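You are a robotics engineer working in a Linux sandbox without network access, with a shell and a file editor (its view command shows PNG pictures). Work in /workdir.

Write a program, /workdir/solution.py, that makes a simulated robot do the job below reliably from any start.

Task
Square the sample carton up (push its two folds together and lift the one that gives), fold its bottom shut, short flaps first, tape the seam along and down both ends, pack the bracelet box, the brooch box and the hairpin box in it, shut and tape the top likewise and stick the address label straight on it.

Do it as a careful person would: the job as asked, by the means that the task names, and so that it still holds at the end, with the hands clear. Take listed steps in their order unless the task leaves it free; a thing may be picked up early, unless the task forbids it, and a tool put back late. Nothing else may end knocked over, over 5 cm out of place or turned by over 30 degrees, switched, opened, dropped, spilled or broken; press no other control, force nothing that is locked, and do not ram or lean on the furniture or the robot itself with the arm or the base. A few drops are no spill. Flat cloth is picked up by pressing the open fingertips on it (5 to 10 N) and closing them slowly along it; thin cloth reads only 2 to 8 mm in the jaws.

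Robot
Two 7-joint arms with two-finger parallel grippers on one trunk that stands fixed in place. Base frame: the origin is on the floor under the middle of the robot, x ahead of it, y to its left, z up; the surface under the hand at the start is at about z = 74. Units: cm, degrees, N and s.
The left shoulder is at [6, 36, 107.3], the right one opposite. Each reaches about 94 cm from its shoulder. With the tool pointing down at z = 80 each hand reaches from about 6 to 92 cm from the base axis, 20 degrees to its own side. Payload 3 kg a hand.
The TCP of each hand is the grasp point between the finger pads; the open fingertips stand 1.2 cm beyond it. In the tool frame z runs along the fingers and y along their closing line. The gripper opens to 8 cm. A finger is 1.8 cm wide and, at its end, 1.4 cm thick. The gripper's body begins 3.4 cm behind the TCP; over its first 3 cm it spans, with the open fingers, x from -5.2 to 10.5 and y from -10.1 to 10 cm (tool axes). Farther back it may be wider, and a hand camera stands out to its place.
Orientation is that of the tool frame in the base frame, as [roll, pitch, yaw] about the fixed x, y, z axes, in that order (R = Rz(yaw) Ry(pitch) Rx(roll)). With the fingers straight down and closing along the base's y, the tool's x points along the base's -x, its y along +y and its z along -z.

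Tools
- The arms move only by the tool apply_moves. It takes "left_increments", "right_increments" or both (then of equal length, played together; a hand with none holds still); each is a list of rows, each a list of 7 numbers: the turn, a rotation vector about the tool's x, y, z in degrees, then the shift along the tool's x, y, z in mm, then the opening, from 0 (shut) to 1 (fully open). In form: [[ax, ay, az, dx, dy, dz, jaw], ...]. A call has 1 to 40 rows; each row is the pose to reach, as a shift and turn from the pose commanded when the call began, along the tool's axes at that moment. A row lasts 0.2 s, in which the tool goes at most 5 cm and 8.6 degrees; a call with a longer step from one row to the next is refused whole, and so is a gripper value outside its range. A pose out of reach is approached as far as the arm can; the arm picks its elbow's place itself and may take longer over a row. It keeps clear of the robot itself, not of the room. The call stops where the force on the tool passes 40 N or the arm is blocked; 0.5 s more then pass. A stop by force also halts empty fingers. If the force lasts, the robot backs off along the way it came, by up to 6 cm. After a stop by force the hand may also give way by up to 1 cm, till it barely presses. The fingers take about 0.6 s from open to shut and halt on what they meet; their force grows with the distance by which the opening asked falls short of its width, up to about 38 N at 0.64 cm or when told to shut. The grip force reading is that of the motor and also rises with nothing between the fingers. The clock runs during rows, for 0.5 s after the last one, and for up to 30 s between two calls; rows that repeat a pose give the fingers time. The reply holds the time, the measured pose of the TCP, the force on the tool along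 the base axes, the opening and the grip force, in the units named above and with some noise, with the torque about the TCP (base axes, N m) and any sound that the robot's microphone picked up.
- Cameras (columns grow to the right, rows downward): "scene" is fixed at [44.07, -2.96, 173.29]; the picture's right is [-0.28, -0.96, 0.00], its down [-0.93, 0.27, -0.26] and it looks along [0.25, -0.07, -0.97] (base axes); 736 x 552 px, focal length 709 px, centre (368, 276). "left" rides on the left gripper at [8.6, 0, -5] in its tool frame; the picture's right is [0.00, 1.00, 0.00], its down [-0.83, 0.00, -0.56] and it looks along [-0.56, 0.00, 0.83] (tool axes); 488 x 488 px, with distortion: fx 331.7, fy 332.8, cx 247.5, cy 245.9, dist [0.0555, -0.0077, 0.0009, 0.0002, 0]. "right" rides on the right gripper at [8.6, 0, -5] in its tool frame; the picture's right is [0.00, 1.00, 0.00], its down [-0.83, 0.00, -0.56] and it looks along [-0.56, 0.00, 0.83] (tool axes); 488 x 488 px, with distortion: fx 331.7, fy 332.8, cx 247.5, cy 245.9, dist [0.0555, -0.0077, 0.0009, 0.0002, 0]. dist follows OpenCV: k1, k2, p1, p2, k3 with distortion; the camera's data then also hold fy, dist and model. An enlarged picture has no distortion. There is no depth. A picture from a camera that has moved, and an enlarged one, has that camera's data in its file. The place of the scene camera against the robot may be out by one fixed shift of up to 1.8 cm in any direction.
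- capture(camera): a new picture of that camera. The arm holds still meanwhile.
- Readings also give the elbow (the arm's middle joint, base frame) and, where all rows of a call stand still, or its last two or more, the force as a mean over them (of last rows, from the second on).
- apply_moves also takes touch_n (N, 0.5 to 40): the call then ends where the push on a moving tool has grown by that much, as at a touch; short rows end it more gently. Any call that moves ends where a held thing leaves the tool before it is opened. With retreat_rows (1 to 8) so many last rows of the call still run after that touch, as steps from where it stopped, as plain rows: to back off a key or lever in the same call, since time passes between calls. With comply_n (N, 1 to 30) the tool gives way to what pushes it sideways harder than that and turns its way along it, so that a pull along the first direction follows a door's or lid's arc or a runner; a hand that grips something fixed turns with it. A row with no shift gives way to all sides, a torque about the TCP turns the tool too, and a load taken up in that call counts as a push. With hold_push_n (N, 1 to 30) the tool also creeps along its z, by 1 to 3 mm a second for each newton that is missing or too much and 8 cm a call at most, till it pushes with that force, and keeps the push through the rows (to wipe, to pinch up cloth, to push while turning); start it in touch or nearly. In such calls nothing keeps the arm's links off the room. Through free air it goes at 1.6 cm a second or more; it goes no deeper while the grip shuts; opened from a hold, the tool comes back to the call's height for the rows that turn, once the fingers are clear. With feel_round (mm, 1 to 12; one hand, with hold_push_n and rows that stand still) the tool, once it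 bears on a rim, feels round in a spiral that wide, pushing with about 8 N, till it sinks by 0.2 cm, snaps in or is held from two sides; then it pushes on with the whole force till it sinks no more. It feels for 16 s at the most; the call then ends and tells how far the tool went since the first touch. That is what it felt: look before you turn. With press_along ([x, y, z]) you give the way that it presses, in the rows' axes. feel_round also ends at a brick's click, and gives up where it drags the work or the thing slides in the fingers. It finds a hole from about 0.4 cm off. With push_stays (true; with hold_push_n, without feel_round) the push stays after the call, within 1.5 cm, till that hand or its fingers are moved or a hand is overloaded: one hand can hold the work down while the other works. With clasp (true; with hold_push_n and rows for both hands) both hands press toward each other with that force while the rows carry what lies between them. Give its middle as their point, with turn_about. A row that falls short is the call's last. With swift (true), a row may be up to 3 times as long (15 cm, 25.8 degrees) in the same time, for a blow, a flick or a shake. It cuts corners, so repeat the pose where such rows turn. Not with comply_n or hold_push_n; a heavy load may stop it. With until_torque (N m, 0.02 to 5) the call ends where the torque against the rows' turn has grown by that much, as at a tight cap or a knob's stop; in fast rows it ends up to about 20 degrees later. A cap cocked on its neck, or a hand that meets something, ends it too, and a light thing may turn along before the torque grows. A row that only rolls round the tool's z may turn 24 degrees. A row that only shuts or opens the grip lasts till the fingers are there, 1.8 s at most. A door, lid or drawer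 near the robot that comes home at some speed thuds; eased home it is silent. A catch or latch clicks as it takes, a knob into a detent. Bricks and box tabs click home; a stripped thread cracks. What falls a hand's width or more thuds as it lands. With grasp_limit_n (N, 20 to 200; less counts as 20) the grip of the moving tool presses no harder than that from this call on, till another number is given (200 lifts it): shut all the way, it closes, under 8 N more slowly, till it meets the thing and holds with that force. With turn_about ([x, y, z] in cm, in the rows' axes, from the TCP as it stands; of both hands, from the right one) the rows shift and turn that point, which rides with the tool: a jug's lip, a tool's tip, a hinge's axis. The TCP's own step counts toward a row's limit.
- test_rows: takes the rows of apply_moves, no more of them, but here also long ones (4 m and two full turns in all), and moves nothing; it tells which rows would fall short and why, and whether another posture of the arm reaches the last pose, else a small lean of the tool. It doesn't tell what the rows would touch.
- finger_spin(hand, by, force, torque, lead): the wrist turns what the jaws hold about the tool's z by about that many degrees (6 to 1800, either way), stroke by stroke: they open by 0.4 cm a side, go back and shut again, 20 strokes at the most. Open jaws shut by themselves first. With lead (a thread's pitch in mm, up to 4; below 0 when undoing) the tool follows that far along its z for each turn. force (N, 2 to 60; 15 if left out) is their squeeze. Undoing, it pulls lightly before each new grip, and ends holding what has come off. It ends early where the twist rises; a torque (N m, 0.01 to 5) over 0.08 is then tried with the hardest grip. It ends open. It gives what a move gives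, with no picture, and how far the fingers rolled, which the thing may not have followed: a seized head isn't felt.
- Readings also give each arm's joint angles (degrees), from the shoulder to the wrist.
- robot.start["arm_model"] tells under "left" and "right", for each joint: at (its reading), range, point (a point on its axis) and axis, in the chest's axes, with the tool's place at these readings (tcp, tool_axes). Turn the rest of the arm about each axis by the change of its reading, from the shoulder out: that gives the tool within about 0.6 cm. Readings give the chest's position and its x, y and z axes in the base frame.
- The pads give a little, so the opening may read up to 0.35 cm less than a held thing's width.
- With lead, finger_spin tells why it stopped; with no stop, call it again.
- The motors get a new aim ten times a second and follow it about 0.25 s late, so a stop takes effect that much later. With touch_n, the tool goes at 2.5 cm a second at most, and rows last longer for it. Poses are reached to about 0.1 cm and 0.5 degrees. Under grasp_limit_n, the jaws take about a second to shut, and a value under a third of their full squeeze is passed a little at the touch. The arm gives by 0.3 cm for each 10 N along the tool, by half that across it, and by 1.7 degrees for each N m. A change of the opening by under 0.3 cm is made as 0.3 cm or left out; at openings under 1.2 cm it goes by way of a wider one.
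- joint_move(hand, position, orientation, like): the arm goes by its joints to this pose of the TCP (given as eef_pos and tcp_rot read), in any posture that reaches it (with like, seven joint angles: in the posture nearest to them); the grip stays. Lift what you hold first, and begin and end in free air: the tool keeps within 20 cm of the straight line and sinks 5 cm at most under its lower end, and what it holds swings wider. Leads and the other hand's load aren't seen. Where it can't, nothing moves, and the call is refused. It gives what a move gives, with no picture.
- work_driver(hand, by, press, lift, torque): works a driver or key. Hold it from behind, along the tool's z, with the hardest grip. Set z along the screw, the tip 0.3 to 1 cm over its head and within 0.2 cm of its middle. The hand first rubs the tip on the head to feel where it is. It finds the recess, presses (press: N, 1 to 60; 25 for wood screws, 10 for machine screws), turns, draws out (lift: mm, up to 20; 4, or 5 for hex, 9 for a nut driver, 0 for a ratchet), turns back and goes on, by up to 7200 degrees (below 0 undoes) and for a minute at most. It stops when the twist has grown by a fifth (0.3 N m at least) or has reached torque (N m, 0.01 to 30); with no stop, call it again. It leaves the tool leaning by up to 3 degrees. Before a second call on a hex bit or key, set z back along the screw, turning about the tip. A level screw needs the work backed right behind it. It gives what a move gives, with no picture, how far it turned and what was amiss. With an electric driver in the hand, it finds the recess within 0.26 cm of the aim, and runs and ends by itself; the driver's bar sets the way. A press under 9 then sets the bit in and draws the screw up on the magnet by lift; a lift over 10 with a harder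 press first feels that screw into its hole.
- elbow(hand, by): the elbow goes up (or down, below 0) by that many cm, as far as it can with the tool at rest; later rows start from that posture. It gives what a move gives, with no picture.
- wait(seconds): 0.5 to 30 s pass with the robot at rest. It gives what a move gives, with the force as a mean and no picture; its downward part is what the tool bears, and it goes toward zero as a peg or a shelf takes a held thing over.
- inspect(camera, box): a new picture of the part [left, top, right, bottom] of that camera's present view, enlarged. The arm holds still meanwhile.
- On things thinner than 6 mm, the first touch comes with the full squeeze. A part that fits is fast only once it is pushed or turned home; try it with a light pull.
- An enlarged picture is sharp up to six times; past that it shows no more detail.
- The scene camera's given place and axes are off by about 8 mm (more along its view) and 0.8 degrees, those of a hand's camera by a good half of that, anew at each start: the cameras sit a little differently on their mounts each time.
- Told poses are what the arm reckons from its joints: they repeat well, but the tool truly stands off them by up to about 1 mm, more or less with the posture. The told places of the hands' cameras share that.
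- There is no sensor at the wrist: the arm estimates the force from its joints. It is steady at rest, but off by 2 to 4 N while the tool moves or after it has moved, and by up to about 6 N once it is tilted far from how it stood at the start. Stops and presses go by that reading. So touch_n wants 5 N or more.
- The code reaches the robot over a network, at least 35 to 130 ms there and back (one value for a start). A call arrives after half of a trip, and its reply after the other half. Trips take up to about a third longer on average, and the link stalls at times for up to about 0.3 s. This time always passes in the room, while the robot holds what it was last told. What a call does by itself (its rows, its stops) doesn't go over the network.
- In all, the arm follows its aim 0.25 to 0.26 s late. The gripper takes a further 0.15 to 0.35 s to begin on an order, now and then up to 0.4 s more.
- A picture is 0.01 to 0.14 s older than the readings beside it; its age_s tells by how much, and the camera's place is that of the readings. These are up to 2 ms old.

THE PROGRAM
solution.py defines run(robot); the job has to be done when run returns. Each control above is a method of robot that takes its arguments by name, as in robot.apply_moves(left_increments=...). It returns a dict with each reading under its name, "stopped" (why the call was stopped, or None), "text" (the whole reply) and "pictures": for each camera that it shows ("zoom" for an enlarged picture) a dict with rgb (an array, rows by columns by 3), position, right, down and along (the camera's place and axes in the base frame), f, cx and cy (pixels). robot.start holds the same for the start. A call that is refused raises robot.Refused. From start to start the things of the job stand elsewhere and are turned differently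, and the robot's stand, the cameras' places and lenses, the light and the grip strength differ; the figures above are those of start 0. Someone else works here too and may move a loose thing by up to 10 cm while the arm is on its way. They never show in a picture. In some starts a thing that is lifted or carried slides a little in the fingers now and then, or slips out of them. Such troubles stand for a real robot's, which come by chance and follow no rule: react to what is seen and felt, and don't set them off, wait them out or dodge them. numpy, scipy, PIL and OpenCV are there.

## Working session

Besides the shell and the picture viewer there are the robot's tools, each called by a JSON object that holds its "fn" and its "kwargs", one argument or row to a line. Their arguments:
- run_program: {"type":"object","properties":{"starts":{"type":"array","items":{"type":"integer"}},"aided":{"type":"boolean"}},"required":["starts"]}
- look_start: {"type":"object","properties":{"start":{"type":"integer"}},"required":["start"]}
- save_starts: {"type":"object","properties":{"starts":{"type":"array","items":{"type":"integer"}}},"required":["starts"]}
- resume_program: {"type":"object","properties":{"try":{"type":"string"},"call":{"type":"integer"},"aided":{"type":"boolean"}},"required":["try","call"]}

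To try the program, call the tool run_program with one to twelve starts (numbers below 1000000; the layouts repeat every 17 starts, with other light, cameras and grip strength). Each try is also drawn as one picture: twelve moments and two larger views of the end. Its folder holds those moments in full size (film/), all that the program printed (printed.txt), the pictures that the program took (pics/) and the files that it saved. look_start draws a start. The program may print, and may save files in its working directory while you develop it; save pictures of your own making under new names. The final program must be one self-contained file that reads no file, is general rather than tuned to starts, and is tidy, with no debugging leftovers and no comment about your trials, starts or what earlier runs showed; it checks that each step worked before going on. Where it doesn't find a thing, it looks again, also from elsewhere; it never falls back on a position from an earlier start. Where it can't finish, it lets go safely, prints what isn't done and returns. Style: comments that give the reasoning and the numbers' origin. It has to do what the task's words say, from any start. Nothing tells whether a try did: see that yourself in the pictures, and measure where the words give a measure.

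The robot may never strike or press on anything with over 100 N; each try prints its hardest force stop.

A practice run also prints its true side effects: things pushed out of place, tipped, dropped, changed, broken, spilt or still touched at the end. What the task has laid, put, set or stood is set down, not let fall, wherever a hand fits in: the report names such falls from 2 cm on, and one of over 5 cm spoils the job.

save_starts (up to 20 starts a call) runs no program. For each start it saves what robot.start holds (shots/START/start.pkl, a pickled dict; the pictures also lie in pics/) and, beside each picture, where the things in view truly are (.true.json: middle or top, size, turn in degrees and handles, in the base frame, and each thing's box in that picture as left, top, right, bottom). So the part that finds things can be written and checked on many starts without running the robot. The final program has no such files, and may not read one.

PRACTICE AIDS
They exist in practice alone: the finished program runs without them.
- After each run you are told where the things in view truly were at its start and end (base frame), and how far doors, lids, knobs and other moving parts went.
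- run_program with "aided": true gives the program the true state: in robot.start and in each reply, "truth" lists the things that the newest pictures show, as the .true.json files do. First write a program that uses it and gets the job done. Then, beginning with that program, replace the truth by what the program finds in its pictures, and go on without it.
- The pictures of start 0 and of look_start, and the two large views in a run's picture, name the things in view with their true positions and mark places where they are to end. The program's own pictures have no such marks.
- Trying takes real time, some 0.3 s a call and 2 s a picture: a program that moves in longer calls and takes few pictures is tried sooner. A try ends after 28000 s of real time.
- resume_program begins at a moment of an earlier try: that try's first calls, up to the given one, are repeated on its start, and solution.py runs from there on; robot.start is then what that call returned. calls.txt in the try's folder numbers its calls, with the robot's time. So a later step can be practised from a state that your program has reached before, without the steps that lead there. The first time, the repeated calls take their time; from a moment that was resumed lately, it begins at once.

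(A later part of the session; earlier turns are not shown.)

```bash
cd /workdir; for n in 131 132 133 134 135 136 139; do echo $n; cat runs/${n}_*/printed.txt | cut -c1-150; tail -9 runs/${n}_*/calls.txt | awk '{printf "%s %s; ", $2,$4}'; echo; done; ls runs/129_start214/pics | sed -n '60,146p' | grep png | tr '\n' ' '
```

```text
131
-2.45 2.45 80.8 10 0.5 v
over | ha 0.20 2.87 z82.2 y10 t20 | br 0.63 -2.35 z76.7 y17 t7 | sa -0.34 7.70 z79.0 y-0 t90 F[-0.  0. -0.]
down False 80.92 | ha 0.26 2.96 z78.3 y10 t20 | br 0.63 -2.35 z76.7 y17 t7 | sa -0.34 7.70 z79.0 y-0 t90 F[1. 1. 3.]
open | ha -0.02 2.89 z76.6 y10 t3 | br 0.63 -2.35 z76.7 y17 t7 | sa -0.34 7.70 z79.0 y-0 t90 F[-0. -0.  2.]
end | ha -0.02 2.89 z76.6 y10 t3 | br 0.63 -2.35 z76.7 y17 t7 | sa -0.34 7.70 z79.0 y-0 t90 F[0. 0. 1.]
608.4 capture; 610.9 apply_moves; 611.0 capture; 613.5 apply_moves; 613.6 capture; 615.7 apply_moves; 615.7 capture; 618.1 apply_moves; 618.1 capture; 
132
-2.45 2.45 80.8 10 0.5
end | ha -0.33 2.95 z76.6 y10 t3 | br 0.69 -2.27 z76.7 y17 t7 | sa -0.34 7.70 z79.0 y-0 t90 F[-0. -1. -1.]
604.0 apply_moves; 608.3 apply_moves; 608.4 capture; 608.4 capture; 610.8 apply_moves; 613.3 apply_moves; 615.5 apply_moves; 617.8 apply_moves; 617.8 capture; 
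133
-2.45 2.1 80.8 10 0.5 v
over | ha 0.23 2.51 z82.1 y10 t20 | br 0.63 -2.35 z76.7 y17 t7 | sa -0.34 7.70 z79.0 y-0 t90 F[-0. -0. -0.]
down True 81.69 | ha 0.77 2.66 z80.1 y10 t3 | br 0.77 -2.32 z76.4 y17 t3 | sa -0.34 7.70 z79.0 y-0 t90 F[ 0. -0.  0.]
open | ha 0.18 4.62 z77.0 y4 t90 | br 0.82 -2.23 z76.4 y17 t3 | sa -0.34 7.70 z79.0 y-0 t90 F[0. 0. 1.]
end | ha 0.18 4.62 z77.0 y4 t90 | br 0.82 -2.23 z76.4 y17 t3 | sa -0.34 7.70 z79.0 y-0 t90 F[0. 0. 0.]
608.4 capture; 610.8 apply_moves; 610.8 capture; 613.5 apply_moves; 613.5 capture; 615.6 apply_moves; 615.7 capture; 618.0 apply_moves; 618.1 capture; 
134
-2.1 2.45 80.8 10 0.5 v
over | ha 0.56 2.89 z82.2 y10 t20 | br 0.63 -2.35 z76.7 y17 t7 | sa -0.34 7.70 z79.0 y-0 t90 F[ 0. -0.  0.]
down False 80.87 | ha 0.61 2.98 z78.3 y10 t20 | br 0.63 -2.35 z76.7 y16 t7 | sa -0.34 7.70 z79.0 y-0 t90 F[1. 0. 4.]
open | ha 0.26 2.96 z76.6 y11 t3 | br 0.63 -2.35 z76.7 y16 t7 | sa -0.34 7.70 z79.0 y-0 t90 F[ 0. -1.  3.]
end | ha 0.26 2.96 z76.6 y11 t2 | br 0.63 -2.35 z76.7 y16 t7 | sa -0.34 7.70 z79.0 y-0 t90 F[-0. -1.  0.]
608.4 capture; 610.8 apply_moves; 610.8 capture; 613.4 apply_moves; 613.4 capture; 615.6 apply_moves; 615.6 capture; 617.9 apply_moves; 618.0 capture; 
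135
-3.1 2.45 80.8 10 0.5 v
over | ha -0.46 2.91 z82.2 y10 t20 | br 0.63 -2.35 z76.7 y17 t7 | sa -0.34 7.70 z79.0 y-0 t90 F[-0. -0. -0.]
down False 80.93 | ha -0.41 3.00 z78.3 y10 t20 | br 0.63 -2.35 z76.7 y17 t7 | sa -0.34 7.70 z79.0 y-0 t90 F[ 1. -1.  3.]
open | ha -0.74 2.84 z76.6 y10 t2 | br 0.63 -2.35 z76.7 y17 t7 | sa -0.34 7.70 z79.0 y-0 t90 F[ 0. -1.  2.]
end | ha -0.74 2.84 z76.6 y10 t2 | br 0.63 -2.35 z76.7 y17 t7 | sa -0.34 7.70 z79.0 y-0 t90 F[-0. -0.  0.]
608.4 capture; 610.8 apply_moves; 610.8 capture; 613.4 apply_moves; 613.4 capture; 615.6 apply_moves; 615.6 capture; 617.9 apply_moves; 618.0 capture; 
136
-2.45 2.1 80.8 15 1.0 v
over | ha 0.24 2.73 z82.2 y15 t20 | br 0.63 -2.35 z76.7 y17 t7 | sa -0.34 7.70 z79.0 y-0 t90 F[-0. -0.  0.]
down False 80.91 | ha 0.20 2.87 z78.3 y15 t20 | br 0.63 -2.35 z76.7 y17 t7 | sa -0.34 7.70 z79.0 y-0 t90 F[ 0. -0.  4.]
open | ha -0.21 2.76 z76.6 y15 t3 | br 0.63 -2.35 z76.7 y17 t7 | sa -0.34 7.70 z79.0 y-0 t90 F[ 0. -1.  2.]
end | ha -0.21 2.76 z76.6 y15 t3 | br 0.63 -2.35 z76.7 y17 t7 | sa -0.34 7.70 z79.0 y-0 t90 F[ 0. -1.  1.]
608.4 capture; 610.8 apply_moves; 610.8 capture; 613.4 apply_moves; 613.4 capture; 615.6 apply_moves; 615.6 capture; 617.9 apply_moves; 618.0 capture; 
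139
-2.45 1.85 80.8 15 0.5 v
over | ha 0.23 2.51 z82.2 y15 t20 | br 0.63 -2.35 z76.7 y17 t7 | sa -0.34 7.70 z79.0 y-0 t90 F[-0. -0.  0.]
down True 81.61 | ha 0.69 2.71 z80.0 y15 t2 | br 0.82 -2.23 z76.4 y16 t3 | sa -0.34 7.70 z79.0 y-0 t90 F[-0. -1.  1.]
open | ha -0.06 4.99 z77.0 y4 t90 | br 0.82 -2.23 z76.4 y16 t3 | sa -0.34 7.70 z79.0 y-0 t90 F[-0. -0.  1.]
end | ha -0.06 4.99 z77.0 y4 t90 | br 0.82 -2.23 z76.4 y16 t3 | sa -0.34 7.70 z79.0 y-0 t90 F[0. 0. 1.]
608.4 capture; 610.8 apply_moves; 610.8 capture; 613.5 apply_moves; 613.5 capture; 615.7 apply_moves; 615.7 capture; 618.0 apply_moves; 618.1 capture; 
186_right.png 200_left.png 201_right.png 213_right.png 232_right.png 237_left.png 238_right.png 253_left.png 254_right.png 264_left.png 265_right.png 267_right.png 271_left.png 273_left.png 277_left.png 278_right.png 284_left.png 286_right.png 291_left.png 293_left.png 299_left.png 300_right.png 305_left.png 307_right.png 312_left.png 314_left.png 320_left.png 321_right.png 326_left.png 342_left.png 343_right.png 356_left.png 363_right.png 367_right.png 380_left.png 381_right.png 392_right.png 412_right.png 417_left.png 418_right.png 423_left.png 429_right.png 453_left.png 454_right.png 
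```

```bash
cd /workdir; cat src/a_base.py
```

```text
"""Set up a folding carton, pack three gift boxes in it, tape it shut and label it.

Lengths are in cm, angles in degrees, forces in N, all in the robot's base frame.
Everything is found with the two hand cameras, which are first calibrated on the table.
"""
import collections
import contextlib
import copy
import functools
import itertools
import math
from dataclasses import dataclass, field, replace

import cv2
import numpy as np
from scipy import ndimage
from scipy.optimize import least_squares
from scipy.spatial import ConvexHull
from scipy.spatial.transform import Rotation

X, Y, Z = np.eye(3)
HANDS = ('left', 'right')
OTHER = {'left': 'right', 'right': 'left'}
TABLE = 74.0
SHOULDER = {'left': np.array([6.0, 36.0, 107.3]), 'right': np.array([6.0, -36.0, 107.3])}
OPEN = 8.0      # the jaws' full opening
TIP = 1.2       # the fingertips stand this far beyond the TCP


class Snag(Exception):
    """A step did not go as planned."""


class Slip(Snag):
    """A held thing has left the fingers."""


# ---------------------------------------------------------------- geometry

def vec(*values):
    return np.array(values, float)


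def first(items):
    return items[0]


def unit(v):
    return np.asarray(v, float) / np.linalg.norm(v)


def level(v):
    return vec(v[0], v[1], 0)


def sind(angle):
    return math.sin(math.radians(angle))


def cosd(angle):
    return math.cos(math.radians(angle))


def wrap(angle, period=360):
    return (angle + period / 2) % period - period / 2


def direction(heading):
    return vec(cosd(heading), sind(heading), 0)


def heading_of(v):
    return math.degrees(math.atan2(v[1], v[0]))


def turned(axis, angle):
    return cv2.Rodrigues(unit(axis) * math.radians(angle))[0]


def rotvec(R):
    return Rotation.from_matrix(R).as_rotvec(degrees=True)


def angle_between(Ra, Rb):
    return float(np.linalg.norm(rotvec(Ra.T @ Rb)))


def tool(toward, lean, camera):
    """Tool axes: fingers leaning from straight down toward a level direction, camera (tool x) on a given side."""
    z = toward * sind(lean) - Z * cosd(lean)
    x = unit(camera - z * (camera @ z))
    return np.column_stack([x, np.cross(z, x), z])


def upright(camera):
    """Tool axes with the fingers straight down."""
    return tool(X, 0, camera)


@dataclass
class Pose:
    """A place and axes; for a hand also the opening of its jaws (None leaves it as it is)."""
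    p: np.ndarray
    R: np.ndarray
    gap: float = None

    def __add__(self, shift):
        return Pose(self.p + shift, self.R, self.gap)

    def __matmul__(self, other):
        return Pose(self.p + self.R @ other.p, self.R @ other.R, other.gap)

    def inverse(self):
        return Pose(-self.R.T @ self.p, self.R.T)

    def place(self, points):
        return np.asarray(points, float) @ self.R.T + self.p

    def at_height(self, z):
        return Pose(vec(self.p[0], self.p[1], z), self.R, self.gap)

    def opened(self, gap):
        return Pose(self.p, self.R, gap)

    @property
    def heading(self):
        return heading_of(self.R[:, 0])

    @property
    def angles(self):
        return Rotation.from_matrix(self.R).as_euler('xyz', degrees=True)


def lying_at(p, heading):
    return Pose(np.asarray(p, float), turned(Z, heading))


def posed(p, angles):
    """The pose with this roll, pitch and yaw."""
    return Pose(np.asarray(p, float), Rotation.from_euler('xyz', angles, degrees=True).as_matrix())


def tip_at(point, R, edge, gap):
    """The pose that puts the fingertips' end, `edge` along tool x from their middle, on a point."""
    return Pose(point - R @ vec(edge, 0, TIP), R, gap)


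def patch(middle, heading, length, width):
    """A block over a rectangle of the table."""
    return lying_at(level(middle) + TABLE * Z, heading), vec(length, width, 20)


def clearance(points, blocks):
    """Least distance from points to blocks (pose of the middle, size); below 0 inside one."""
    least = math.inf
    for pose, size in blocks:
        q = np.abs((points - pose.p) @ pose.R) - np.asarray(size) / 2
        least = min(least, (np.linalg.norm(np.maximum(q, 0), axis=1) + np.minimum(q.max(axis=1), 0)).min())
    return least


# ---------------------------------------------------------------- arms

class Arms:
    """Moves in the base frame, on top of the robot's tool-frame rows."""

    PARK = {'left': Pose(vec(45, 42, 108), upright(-X)), 'right': Pose(vec(45, -45, 108), upright(-X))}

    def __init__(self, robot):
        self.robot = robot
        self.readings = robot.start
        self.aim = {hand: self.pose(hand) for hand in HANDS}

    def call(self, control, **arguments):
        reply = getattr(self.robot, control)(**arguments)
        if 'left_eef_pos' in reply:
            self.readings = reply
        return reply

    @staticmethod
    def snag(stopped):
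        return (Slip if 'left the tool' in stopped else Snag)(stopped)

    def pose(self, hand):
        return posed(self.readings[hand + '_eef_pos'], self.readings[hand + '_tcp_rot']).opened(self.width(hand))

    def width(self, hand):
        return self.readings[hand + '_gripper_width']

    def wait(self, seconds):
        self.call('wait', seconds=seconds)

    def rows(self, ways, step, turn):
        """Cut the hands' ways into equally many poses, each within step and turn of the last."""
        rows = {hand: [self.aim[hand]] for hand in ways}
        for goals in zip(*ways.values()):
            legs = {hand: (rows[hand][-1], goal) for hand, goal in zip(ways, goals)}
            count = max(1, *(math.ceil(max(np.linalg.norm(b.p - a.p) / step, angle_between(a.R, b.R) / turn) - 1e-6)
                             for a, b in legs.values()))
            for hand, (a, b) in legs.items():
                swing, gap = rotvec(a.R.T @ b.R), a.gap if b.gap is None else b.gap
                for t in np.arange(1, count + 1) / count:
                    R = a.R @ Rotation.from_rotvec(swing * t, degrees=True).as_matrix()
                    rows[hand].append(Pose(a.p + t * (b.p - a.p), R, a.gap + t * (gap - a.gap)))
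        return {hand: poses[1:] for hand, poses in rows.items()}

    def move(self, ways, step=3.0, turn=7.0, settle=0, **options):
        """Go through poses ({hand: pose or list}) in straight lines; True if a touch that was asked for came."""
        rows = self.rows({hand: way if isinstance(way, list) else [way] for hand, way in ways.items()}, step, turn)
        rows = {hand: poses + poses[-1:] * settle for hand, poses in rows.items()}
        for row in range(0, len(next(iter(rows.values()))), 40):
            increments = {}
            for hand, poses in rows.items():
                back = self.aim[hand].inverse()
                increments[hand + '_increments'] = [
                    [*map(float, rotvec(q.R)), *map(float, 10 * q.p), float(np.clip(q.gap / OPEN, 0, 1))]
                    for q in (back @ pose for pose in poses[row:row + 40])]
            stopped = self.call('apply_moves', **increments, **options)['stopped']
            for hand, poses in rows.items():
                self.aim[hand] = poses[row:row + 40][-1]
            short = [hand for hand in rows if np.linalg.norm(self.pose(hand).p - self.aim[hand].p) > 1.6
                     or angle_between(self.pose(hand).R, self.aim[hand].R) > 6]
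            if stopped or short:
                for hand in rows:
                    self.aim[hand] = self.pose(hand).opened(self.aim[hand].gap)
                if stopped and 'touch_n' in options and 'as was asked' in stopped:
                    return True
                raise self.snag(stopped or f'the {short[0]} hand fell short of its pose')
        return False

    def go(self, hand, way, **options):
        return self.move({hand: way}, **options)

    def together(self, stations, **options):
        """Take both hands through a list of {hand: pose}."""
        return self.move({hand: [poses[hand] for poses in stations] for hand in HANDS}, **options)

    def shift(self, hand, by, **options):
        return self.go(hand, self.aim[hand] + by, **options)

    def grip(self, hand, gap, **options):
        self.aim[hand] = self.aim[hand].opened(gap)
        self.go(hand, self.aim[hand], settle=5, **options)

    def within_reach(self, hand, pose):
        """The pose, drawn toward the shoulder where the reach ends."""
        while self.spare_reach(hand, pose) < -0.5:
            pose += unit(level(SHOULDER[hand] - pose.p)) / 2
        return pose

    def column(self, hand, pose, z):
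        """The way up from a pose to height z."""
        return [self.within_reach(hand, pose.at_height(height))
                for height in np.linspace(pose.p[2], z, math.ceil((z - pose.p[2]) / 4) + 1)[1:]]

    def follow(self, ways, **options):
        """Move along ways of unequal length; a hand that is through waits at its end."""
        ways = {hand: way for hand, way in ways.items() if way}
        if ways:
            count = max(map(len, ways.values()))
            self.move({hand: way + way[-1:] * (count - len(way)) for hand, way in ways.items()}, **options)

    def rise(self, z, *hands):
        low = [hand for hand in hands if self.aim[hand].p[2] < z - 1]
        self.follow({hand: self.column(hand, self.aim[hand], z) for hand in low}, step=4.5)

    def unwind(self, hand, z):
        """Raise the whole arm about its shoulder. That works even where the wrist's joints are at their limits."""
        shoulder = lying_at(SHOULDER[hand], 0)
        way = [self.aim[hand]]
        axis = np.cross(way[0].p - shoulder.p, Z)
        while way[-1].p[2] < z:
            way.append(shoulder @ Pose(0 * X, turned(axis, 3)) @ shoulder.inverse() @ way[-1])
        self.go(hand, way)

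    @staticmethod
    def posture(hand, pose):
        """Joint angles near the usual elbow-up posture for a pose."""
        side = 1 if hand == 'left' else -1
        bearing = heading_of(pose.p - SHOULDER[hand])
        tilt = Rotation.align_vectors([-Z], [pose.R[:, 2]])[0]
        # Joint 7 runs from -209 to 119 and follows the tool's yaw against the arm's bearing.
        roll = wrap(side * (heading_of(-tilt.apply(pose.R[:, 0])) - bearing) + 45) - 45
        return [-side * bearing, 15, 0, 120, 0, 50, roll]

    def swing(self, hand, pose, like=None):
        """Go by the joints, which also sets the arm's posture."""
        ask = functools.partial(self.call, 'joint_move', hand=hand, position=[float(x) for x in pose.p],
                                orientation=[float(x) for x in pose.angles],
                                like=[float(x) for x in like or self.posture(hand, pose)])
        # The robot's search for a way is partly random, so a refusal only counts the fourth time.
        for _ in range(3):
            with contextlib.suppress(self.robot.Refused):
                reply = ask()
                break
        else:
            reply = ask()
        self.aim[hand] = (self.pose(hand) if reply['stopped'] else pose).opened(self.aim[hand].gap)
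        if reply['stopped']:
            raise self.snag(reply['stopped'])

    def lower_elbow(self, hand, z):
        """In straight moves the elbow creeps upward, which takes the wrist through its singular posture."""
        by = z - self.readings[hand + '_elbow'][2]
        if by < -2:
            self.call('elbow', hand=hand, by=float(by))

    def hop(self, goals, high, like=None):
        """Up, across by the joints and straight down to the goals."""
        self.rise(high, *goals)
        ways = {hand: self.column(hand, goal, max(high, goal.p[2]))[::-1] + [goal] for hand, goal in goals.items()}
        # The hand whose goal lies clearer of the other hand goes first.
        order = sorted(goals, key=lambda hand: -np.linalg.norm(ways[hand][0].p - self.aim[OTHER[hand]].p))
        for hand in order:
            try:
                self.swing(hand, ways[hand][0], like and like.get(hand))
            except self.robot.Refused:
                # No direct way: a hand that is still to move steps aside, and this one starts afresh.
                for other in order[order.index(hand):][::-1]:
                    self.swing(other, self.PARK[other].at_height(high))
                self.swing(hand, ways[hand][0], like and like.get(hand))
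        self.follow({hand: way for hand, way in ways.items()
                     if len(way) > 1 or way[0].gap not in (None, self.aim[hand].gap)}, step=4.5)

    def crossing(self, hand, goal):
        """A straight way to the goal on which the hand spins in the sense that its last joint has room for."""
        start, side = self.aim[hand], 1 if hand == 'left' else -1
        spin = (side * (self.posture(hand, goal)[6] - self.posture(hand, start)[6])
                + heading_of(goal.p - SHOULDER[hand]) - heading_of(start.p - SHOULDER[hand]))
        lean = Rotation.from_matrix((turned(Z, spin) @ start.R).T @ goal.R).as_rotvec()
        return [Pose(start.p + t * (goal.p - start.p), turned(Z, t * spin) @ start.R @ cv2.Rodrigues(t * lean)[0],
                     start.gap) for t in np.linspace(0, 1, 17)]

    def carry(self, hand, goal, load, blocks):
        """Take a load (points in the tool's axes) to over the goal, no higher than it must go: it might slip."""
        way = self.crossing(hand, goal)
        points = np.vstack([part - pose.p[2] * Z for pose in way
                            for part in (pose.place(load), self.outline(hand, pose))])
        z = max(way[0].p[2], goal.p[2])
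        while clearance(points + z * Z, blocks) < 1.5 and z < 125:
            z += 1
        self.go(hand, [self.within_reach(hand, pose.at_height(z)) for pose in way], step=2.5, settle=1)

    def park(self, *hands, high=108):
        self.hop({hand: self.PARK[hand].at_height(high) for hand in hands
                  if np.linalg.norm(self.aim[hand].p - self.PARK[hand].at_height(high).p) > 1}, high)

    def give_way(self, hand, point):
        """Park a hand, and farther out if the other one is to work at a point on its side."""
        if abs(point[1] - self.PARK[hand].p[1]) > 32:
            self.park(hand)
        else:
            self.hop({hand: self.PARK[hand] + vec(-10, math.copysign(23, self.PARK[hand].p[1]), 4)}, 108)

    def outline(self, hand, pose):
        """Points on the outside of a hand and its wrist, for judging room."""
        half = pose.gap / 2
        points = [(x, y, z) for x in (-2, 2) for y in np.linspace(-10.1, 10.1, 9) for z in (-3.4, -10)]
        points += [(x, y, z) for x, z in ((-5.2, -4.2), (6.7, -3.2), (10.5, -3.2)) for y in (-1.7, 0, 1.7)]
        points += [(x, s * (half + y), z) for x in (-0.9, 0.9) for s in (-1, 1) for y, z in ((1.4, TIP), (2.6, -3.4))]
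        # The wrist's housing begins 11 cm behind the TCP, on the side of the shoulder;
        # the forearm bulges toward the other arm.
        aside = unit(np.cross(pose.R[:, 2], SHOULDER[hand] - pose.p))
        inward, inner = np.cross(aside, pose.R[:, 2]), aside if hand == 'right' else -aside
        housing = [pose.p - back * pose.R[:, 2] + d * inward + s * inner
                   for d in (4, 8, 12, 17) for s, back in ((-5, 11), (0, 11), (5, 11), (9, 14), (13.5, 14))]
        return np.vstack([pose.place(points), housing])

    def spare_roll(self, hand, pose):
        """How much farther the last joint could turn in the usual posture."""
        return 164 - abs(self.posture(hand, pose)[6] + 45)

    @staticmethod
    def spare_reach(hand, pose):
        """How much farther the wrist, 21 cm behind the TCP, could go from the shoulder."""
        return 78.5 - np.linalg.norm(pose.p - 21 * pose.R[:, 2] - SHOULDER[hand])
```

```bash
cd /workdir; cat src/b_things.py; wc src/*.py
```

```text
# ---------------------------------------------------------------- the things' shapes

@dataclass
class Shape:
    """What a camera sees of a thing: solid blocks (pose of the middle, size), further lines, spots of one colour.

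    covers are blocks that only hide what lies behind them.
    """
    blocks: list
    lines: list = ()
    colour: str = 'wood'
    spots: np.ndarray = field(default_factory=lambda: np.zeros((0, 3)))
    covers: list = ()

    def at(self, pose):
        return Shape([(pose @ block, size) for block, size in self.blocks], [pose.place(line) for line in self.lines],
                     self.colour, pose.place(self.spots), [(pose @ block, size) for block, size in self.covers])

    def strokes(self):
        """The two ends of every short piece of the edges."""
        lines = [pose.place(line) for pose, size in self.blocks for line in block_edges(*size)] + list(self.lines)
        return np.vstack([line[:-1] for line in lines]), np.vstack([line[1:] for line in lines])

    def hides(self, points, eye):
        """Whether a block lies between each point and the eye."""
        hidden = np.zeros(len(points), bool)
        for pose, size in (*self.blocks, *self.covers):
            start, ray, half = (points - pose.p) @ pose.R, (eye - points) @ pose.R + 1e-9, np.asarray(size) / 2 - 0.02
            crossings = np.sort([(-half - start) / ray, (half - start) / ray], axis=0)
            hidden |= np.maximum(crossings[0].max(axis=1), 0) < np.minimum(crossings[1].min(axis=1), 1)
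        return hidden


@functools.cache
def block_edges(*size):
    return [np.linspace(corner, corner + size[axis] * np.eye(3)[axis], round(size[axis]) + 1)
            for corner in np.array(list(itertools.product((-0.5, 0.5), repeat=3))) * size
            for axis in range(3) if corner[axis] < 0 and size[axis] > 1]


def block(middle, size):
    return lying_at(middle, 0), size


def ring(middle, radius, start=0, end=360):
    angles = np.linspace(start, end, round(radius * (end - start) / 45) + 5)
    return np.array([middle + radius * direction(angle) for angle in angles])


def polygon(corners):
    return np.vstack([np.linspace(a, b, round(np.linalg.norm(b - a)) + 1)
                      for a, b in zip(corners, corners[1:] + corners[:1])])


def spots(middle, length, width, count=6):
    steps = np.linspace(-0.5, 0.5, count)
    return np.array([middle + vec(length * x, width * y, 0) for x in steps for y in steps])


# Colours, as the logarithms of red over green and of blue over green, less those of the table's wood.
PALETTE = {'wood': (0, 0), 'card': (0.11, -0.17), 'print': (0.32, -0.23), 'tape': (0.24, -0.68), 'red': (1.0, 0),
           'white': (-0.13, 0.26), 'blue': (-0.48, 0.62), 'bracelet': (0.3, 1.1), 'brooch': (-0.21, 0.03),
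           'hairpin': (-0.09, -0.19)}
# The light in the carton is brown, so there only the red tells the green lid from the yellow one. From, to:
SHADED_LIDS = {'bracelet': ((0, 0.7), (1.3, 3)), 'brooch': ((-0.35, -0.4), (-0.125, 0.15)),
               'hairpin': ((-0.1, -0.9), (0.01, -0.22))}

# The carton, measured between the middles of its card: hinge to hinge, wall height, flap length, thickness.
LONG, WIDE, WALL, FLAP, CARD = 22.36, 15.36, 9.6, 7.5, 0.36
SHORT_FLAPS, LONG_FLAPS = ('left', 'right'), ('near', 'far')

# Gift boxes: length, width, height. A box's axes run along these three from its middle.
BOXES = {'bracelet': vec(10.5, 5.0, 3.2), 'brooch': vec(7.5, 5.2, 3.6), 'hairpin': vec(9.5, 4.4, 3.0)}

# The tape gun's axes: from the handle's middle toward the nose, to the roll's side, and away from the steel plate.
ROLL, ROLLER = vec(13.0, 2.65, 0), vec(23.2, -3.2, 0)       # their middles; the radii are 5.35 and 1.2
NOSE_TIP = vec(24.4, 0, -2.9)       # how far the nose and the plate stand out
TAIL = vec(-3.4, 0, 0)
HANDLE = block((0.7, 0, 0), (12.85, 2.0, 2.45))
PLATE = polygon([vec(u, v, -2.9) for u, v in ((5.3, 4), (16, 4), (24.2, -3.2), (23.5, -4.2), (19, -3.1), (5.3, -1.55))])
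GUN_BODY = block((14.85, 1.8, -0.25), (19.1, 12.4, 5.3))
GUN_OUTLINE = np.vstack([ring(ROLL, 5.35), PLATE, np.linspace(-5.7 * X, 5 * X, 6)])
GUN_LEVEL = TABLE + 2.9     # the handle's height when it lies on its plate

# Its blue parts are the handle and the roll's hub. Three crossed blocks stand for the round roll.
GUN = Shape(blocks=[HANDLE],
            lines=[ring(ROLL + w * Z, radius) for w in (2.4, -2.4) for radius in (5.35, 3.64)]
            + [ring(ROLLER + (0.3, 0.1, 2.4), 1.2), PLATE],
            colour='blue',
            spots=np.vstack([spots(ROLL + 2.4 * Z, 4.4, 4.4, 4)]
                            + [spots(out * Z, 10, 1, 4) @ turned(X, angle)
                               for angle, out in ((0, 1.25), (90, 1.02), (180, 1.25), (270, 1.02))]),
            covers=[(lying_at(ROLL, angle), (7.5, 7.5, 4.8)) for angle in (0, 30, 60)]
            + [block((11, 1.2, -2.7), (11.4, 5.5, 0.4))])
# Seen from ahead, the tape's two edges on their way to the roller.
GUN_NOSE = Shape([], [np.linspace((19, -4.2, w), (23.2, -4.4, w), 9) for w in (-2.4, 2.4)], 'tape',
                 spots(0 * X, 2.5, 4, 4) @ turned(X, 90) + (21.8, -4.4, 0))


def on_its_plate(gun):
    return gun.R[2, 2] > cosd(5) and gun.p[2] < GUN_LEVEL + 1


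def gun_grip(slide=0.0, turn=0.0):
    """The hand's pose in the gun's axes. It leans so that the handle's tail bears on it: the gun is nose-heavy.

    The jaws leave the gun free to slide along itself and to turn about that tail.
    """
    tail = vec(-3.2, 0, 1.2)
    return Pose(tail + slide * X, turned(Y, turn)) @ Pose(vec(5.27, 0, 0.08) - tail, tool(X, 27, X))


# The label lies on its feeder and overhangs it. Its axes: from its middle away from the overhang, to the left, up.
LABEL, FEEDER = vec(11.4, 7.6), vec(11.8, 12.0, 7.5)
BARE_LABEL = Shape([block((0, 0, 0), (11.6, 7.7, 0.06))], (), 'white', spots(0.05 * Z, 10.4, 6.6))
FED_LABEL = replace(BARE_LABEL, blocks=BARE_LABEL.blocks + [block((3.05, 0, -3.87), (10.75, 11.8, 7.25))])

# The leaflet is a tent of card. Its axes: from the middle of its front edge to the back, to the left, up.
PANEL = Pose(vec(4.82, 0, 13.25), turned(Y, -70))
LEAFLET = Shape([(PANEL, (28.2, 42, 0.1))], (), 'white', PANEL.place(spots(0.1 * Z, 26, 40, 12)))

# The open fingers' sharp edges, in the tool's axes: the tip, both sides of the light back, and the dark pad's foot.
FINGERS = Shape([], [np.linspace(*np.multiply(ends, (1, side, 1)), 12) for side in (-1, 1) for ends in (
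    ((0.9, 4.2, 1), (0.9, 5.3, 1)), ((0.9, 4.9, 0.9), (0.9, 4.9, -0.5)), ((0.9, 5.4, 0.9), (0.9, 5.4, -0.5)),
    ((0.9, 4.9, -0.5), (-0.9, 4.9, -0.5)))])


def box_shape(name, on_side=False):
    """A box shows its lid, which ends half a centimetre over the table. It has its colour all round."""
    length, width, height = BOXES[name]
    if on_side:
        top = spots(width / 2 * Z, length - 1, height - 1) @ turned(X, 90)
    else:
        top = spots(height / 2 * Z, length - 1, width - 1)
    return Shape([block((0, 0, 0.2), (length, width, height - 0.6))], (), name, top)


@dataclass
class Carton:
    """Where the carton is and how it is folded.

    It lies (on a long wall), stands bottom up (on its open top flaps) or stands upright (on its shut bottom).
    a runs along the seam from the left end to the right one, n across it to the far side.
    skew is the angle from a to the end walls. flaps are the upper four: 0 stands open, 90 is shut.
    """
    c: np.ndarray
    heading: float
    stage: str = 'lying'
    skew: float = 2.0
    flaps: dict = field(default_factory=lambda: dict.fromkeys(SHORT_FLAPS + LONG_FLAPS, 0.0))

    @property
    def a(self):
        return direction(self.heading)

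    @property
    def n(self):
        return direction(self.heading + 90)

    @property
    def rim(self):
        """Height of the long flaps' hinges; the short flaps hinge one thickness lower."""
        return TABLE + WALL + (FLAP + 0.1 if self.stage == 'bottom up' else CARD / 2)

    @property
    def height(self):
        if self.stage == 'lying':
            return TABLE + CARD + WIDE * sind(self.skew)
        return self.rim + FLAP * max(0, *(cosd(angle) for angle in self.flaps.values()))

    @property
    def loose(self):
        """The angles that may have changed and that can be seen."""
        if self.skew < 80:
            return ('skew',)
        return LONG_FLAPS if self.flaps['near'] > 20 else ('skew',) + SHORT_FLAPS + LONG_FLAPS

    def inward(self, side):
        return {'left': self.a, 'right': -self.a, 'near': self.n, 'far': -self.n}[side]

    def folded(self, **flaps):
        return replace(self, flaps={**self.flaps, **flaps})

    def shape(self):
        """Four walls with a flap at either end; the hinges between the walls lie on their inner faces."""
        lower = 90 if self.stage == 'upright' else 0
        across, blocks = direction(self.skew), []
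        for side, along, middle, length in (('near', X, -7.5 * across, 22), ('far', -X, 7.5 * across, 22),
                                            ('left', -across, -11 * X, 15), ('right', across, 11 * X, 15)):
            inward = np.cross(Z, along)
            wall = Pose(middle - CARD / 2 * inward, np.column_stack([along, inward, Z]))
            height = WALL - 2 * CARD * (side in SHORT_FLAPS)
            blocks.append((wall, (length - 0.2, CARD, height)))
            for up, angle in ((1, self.flaps[side]), (-1, lower)):
                hinge = Pose(up * height / 2 * Z, turned(X, -up * angle))
                blocks.append((wall @ hinge @ lying_at(up * FLAP / 2 * Z, 0), (length - 2 * CARD, CARD, FLAP)))
        if self.stage == 'lying':
            # The far wall is on top and shows its print.
            return Shape(blocks, (), 'print', spots(0 * X, 9, 4) @ turned(X, 90) + 7.5 * across + CARD * Y).at(
                Pose(self.c + (TABLE + CARD + 7.5 * sind(self.skew)) * Z, np.column_stack([self.a, Z, -self.n])))
        return Shape(blocks).at(lying_at(self.c + (self.rim - WALL / 2) * Z, self.heading))

    def solids(self):
        """Blocks that a hand has to keep clear of."""
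        size = vec(LONG + CARD, WIDE + CARD, self.rim - TABLE)
        body = [(lying_at(self.c + (TABLE + size[2] / 2) * Z, self.heading), size)] if self.skew > 80 else []
        return self.shape().blocks + body

    def on_flap(self, side, angle, out, face):
        """A point on a flap at this angle, `out` from its hinge, on its inner (1) or outer (-1) face."""
        m = self.inward(side)
        along, normal = m * sind(angle) + Z * cosd(angle), m * cosd(angle) - Z * sind(angle)
        hinge = self.c - (WIDE if side in LONG_FLAPS else LONG) / 2 * m + self.rim * Z
        return hinge + out * along + face * CARD / 2 * normal
   376   1893  15619 src/a_base.py
   216   1577  10745 src/b_things.py
   503   3505  29479 src/c_eyes.py
  1073   7525  59333 src/d_job.py
  2168  14500 115176 total
```

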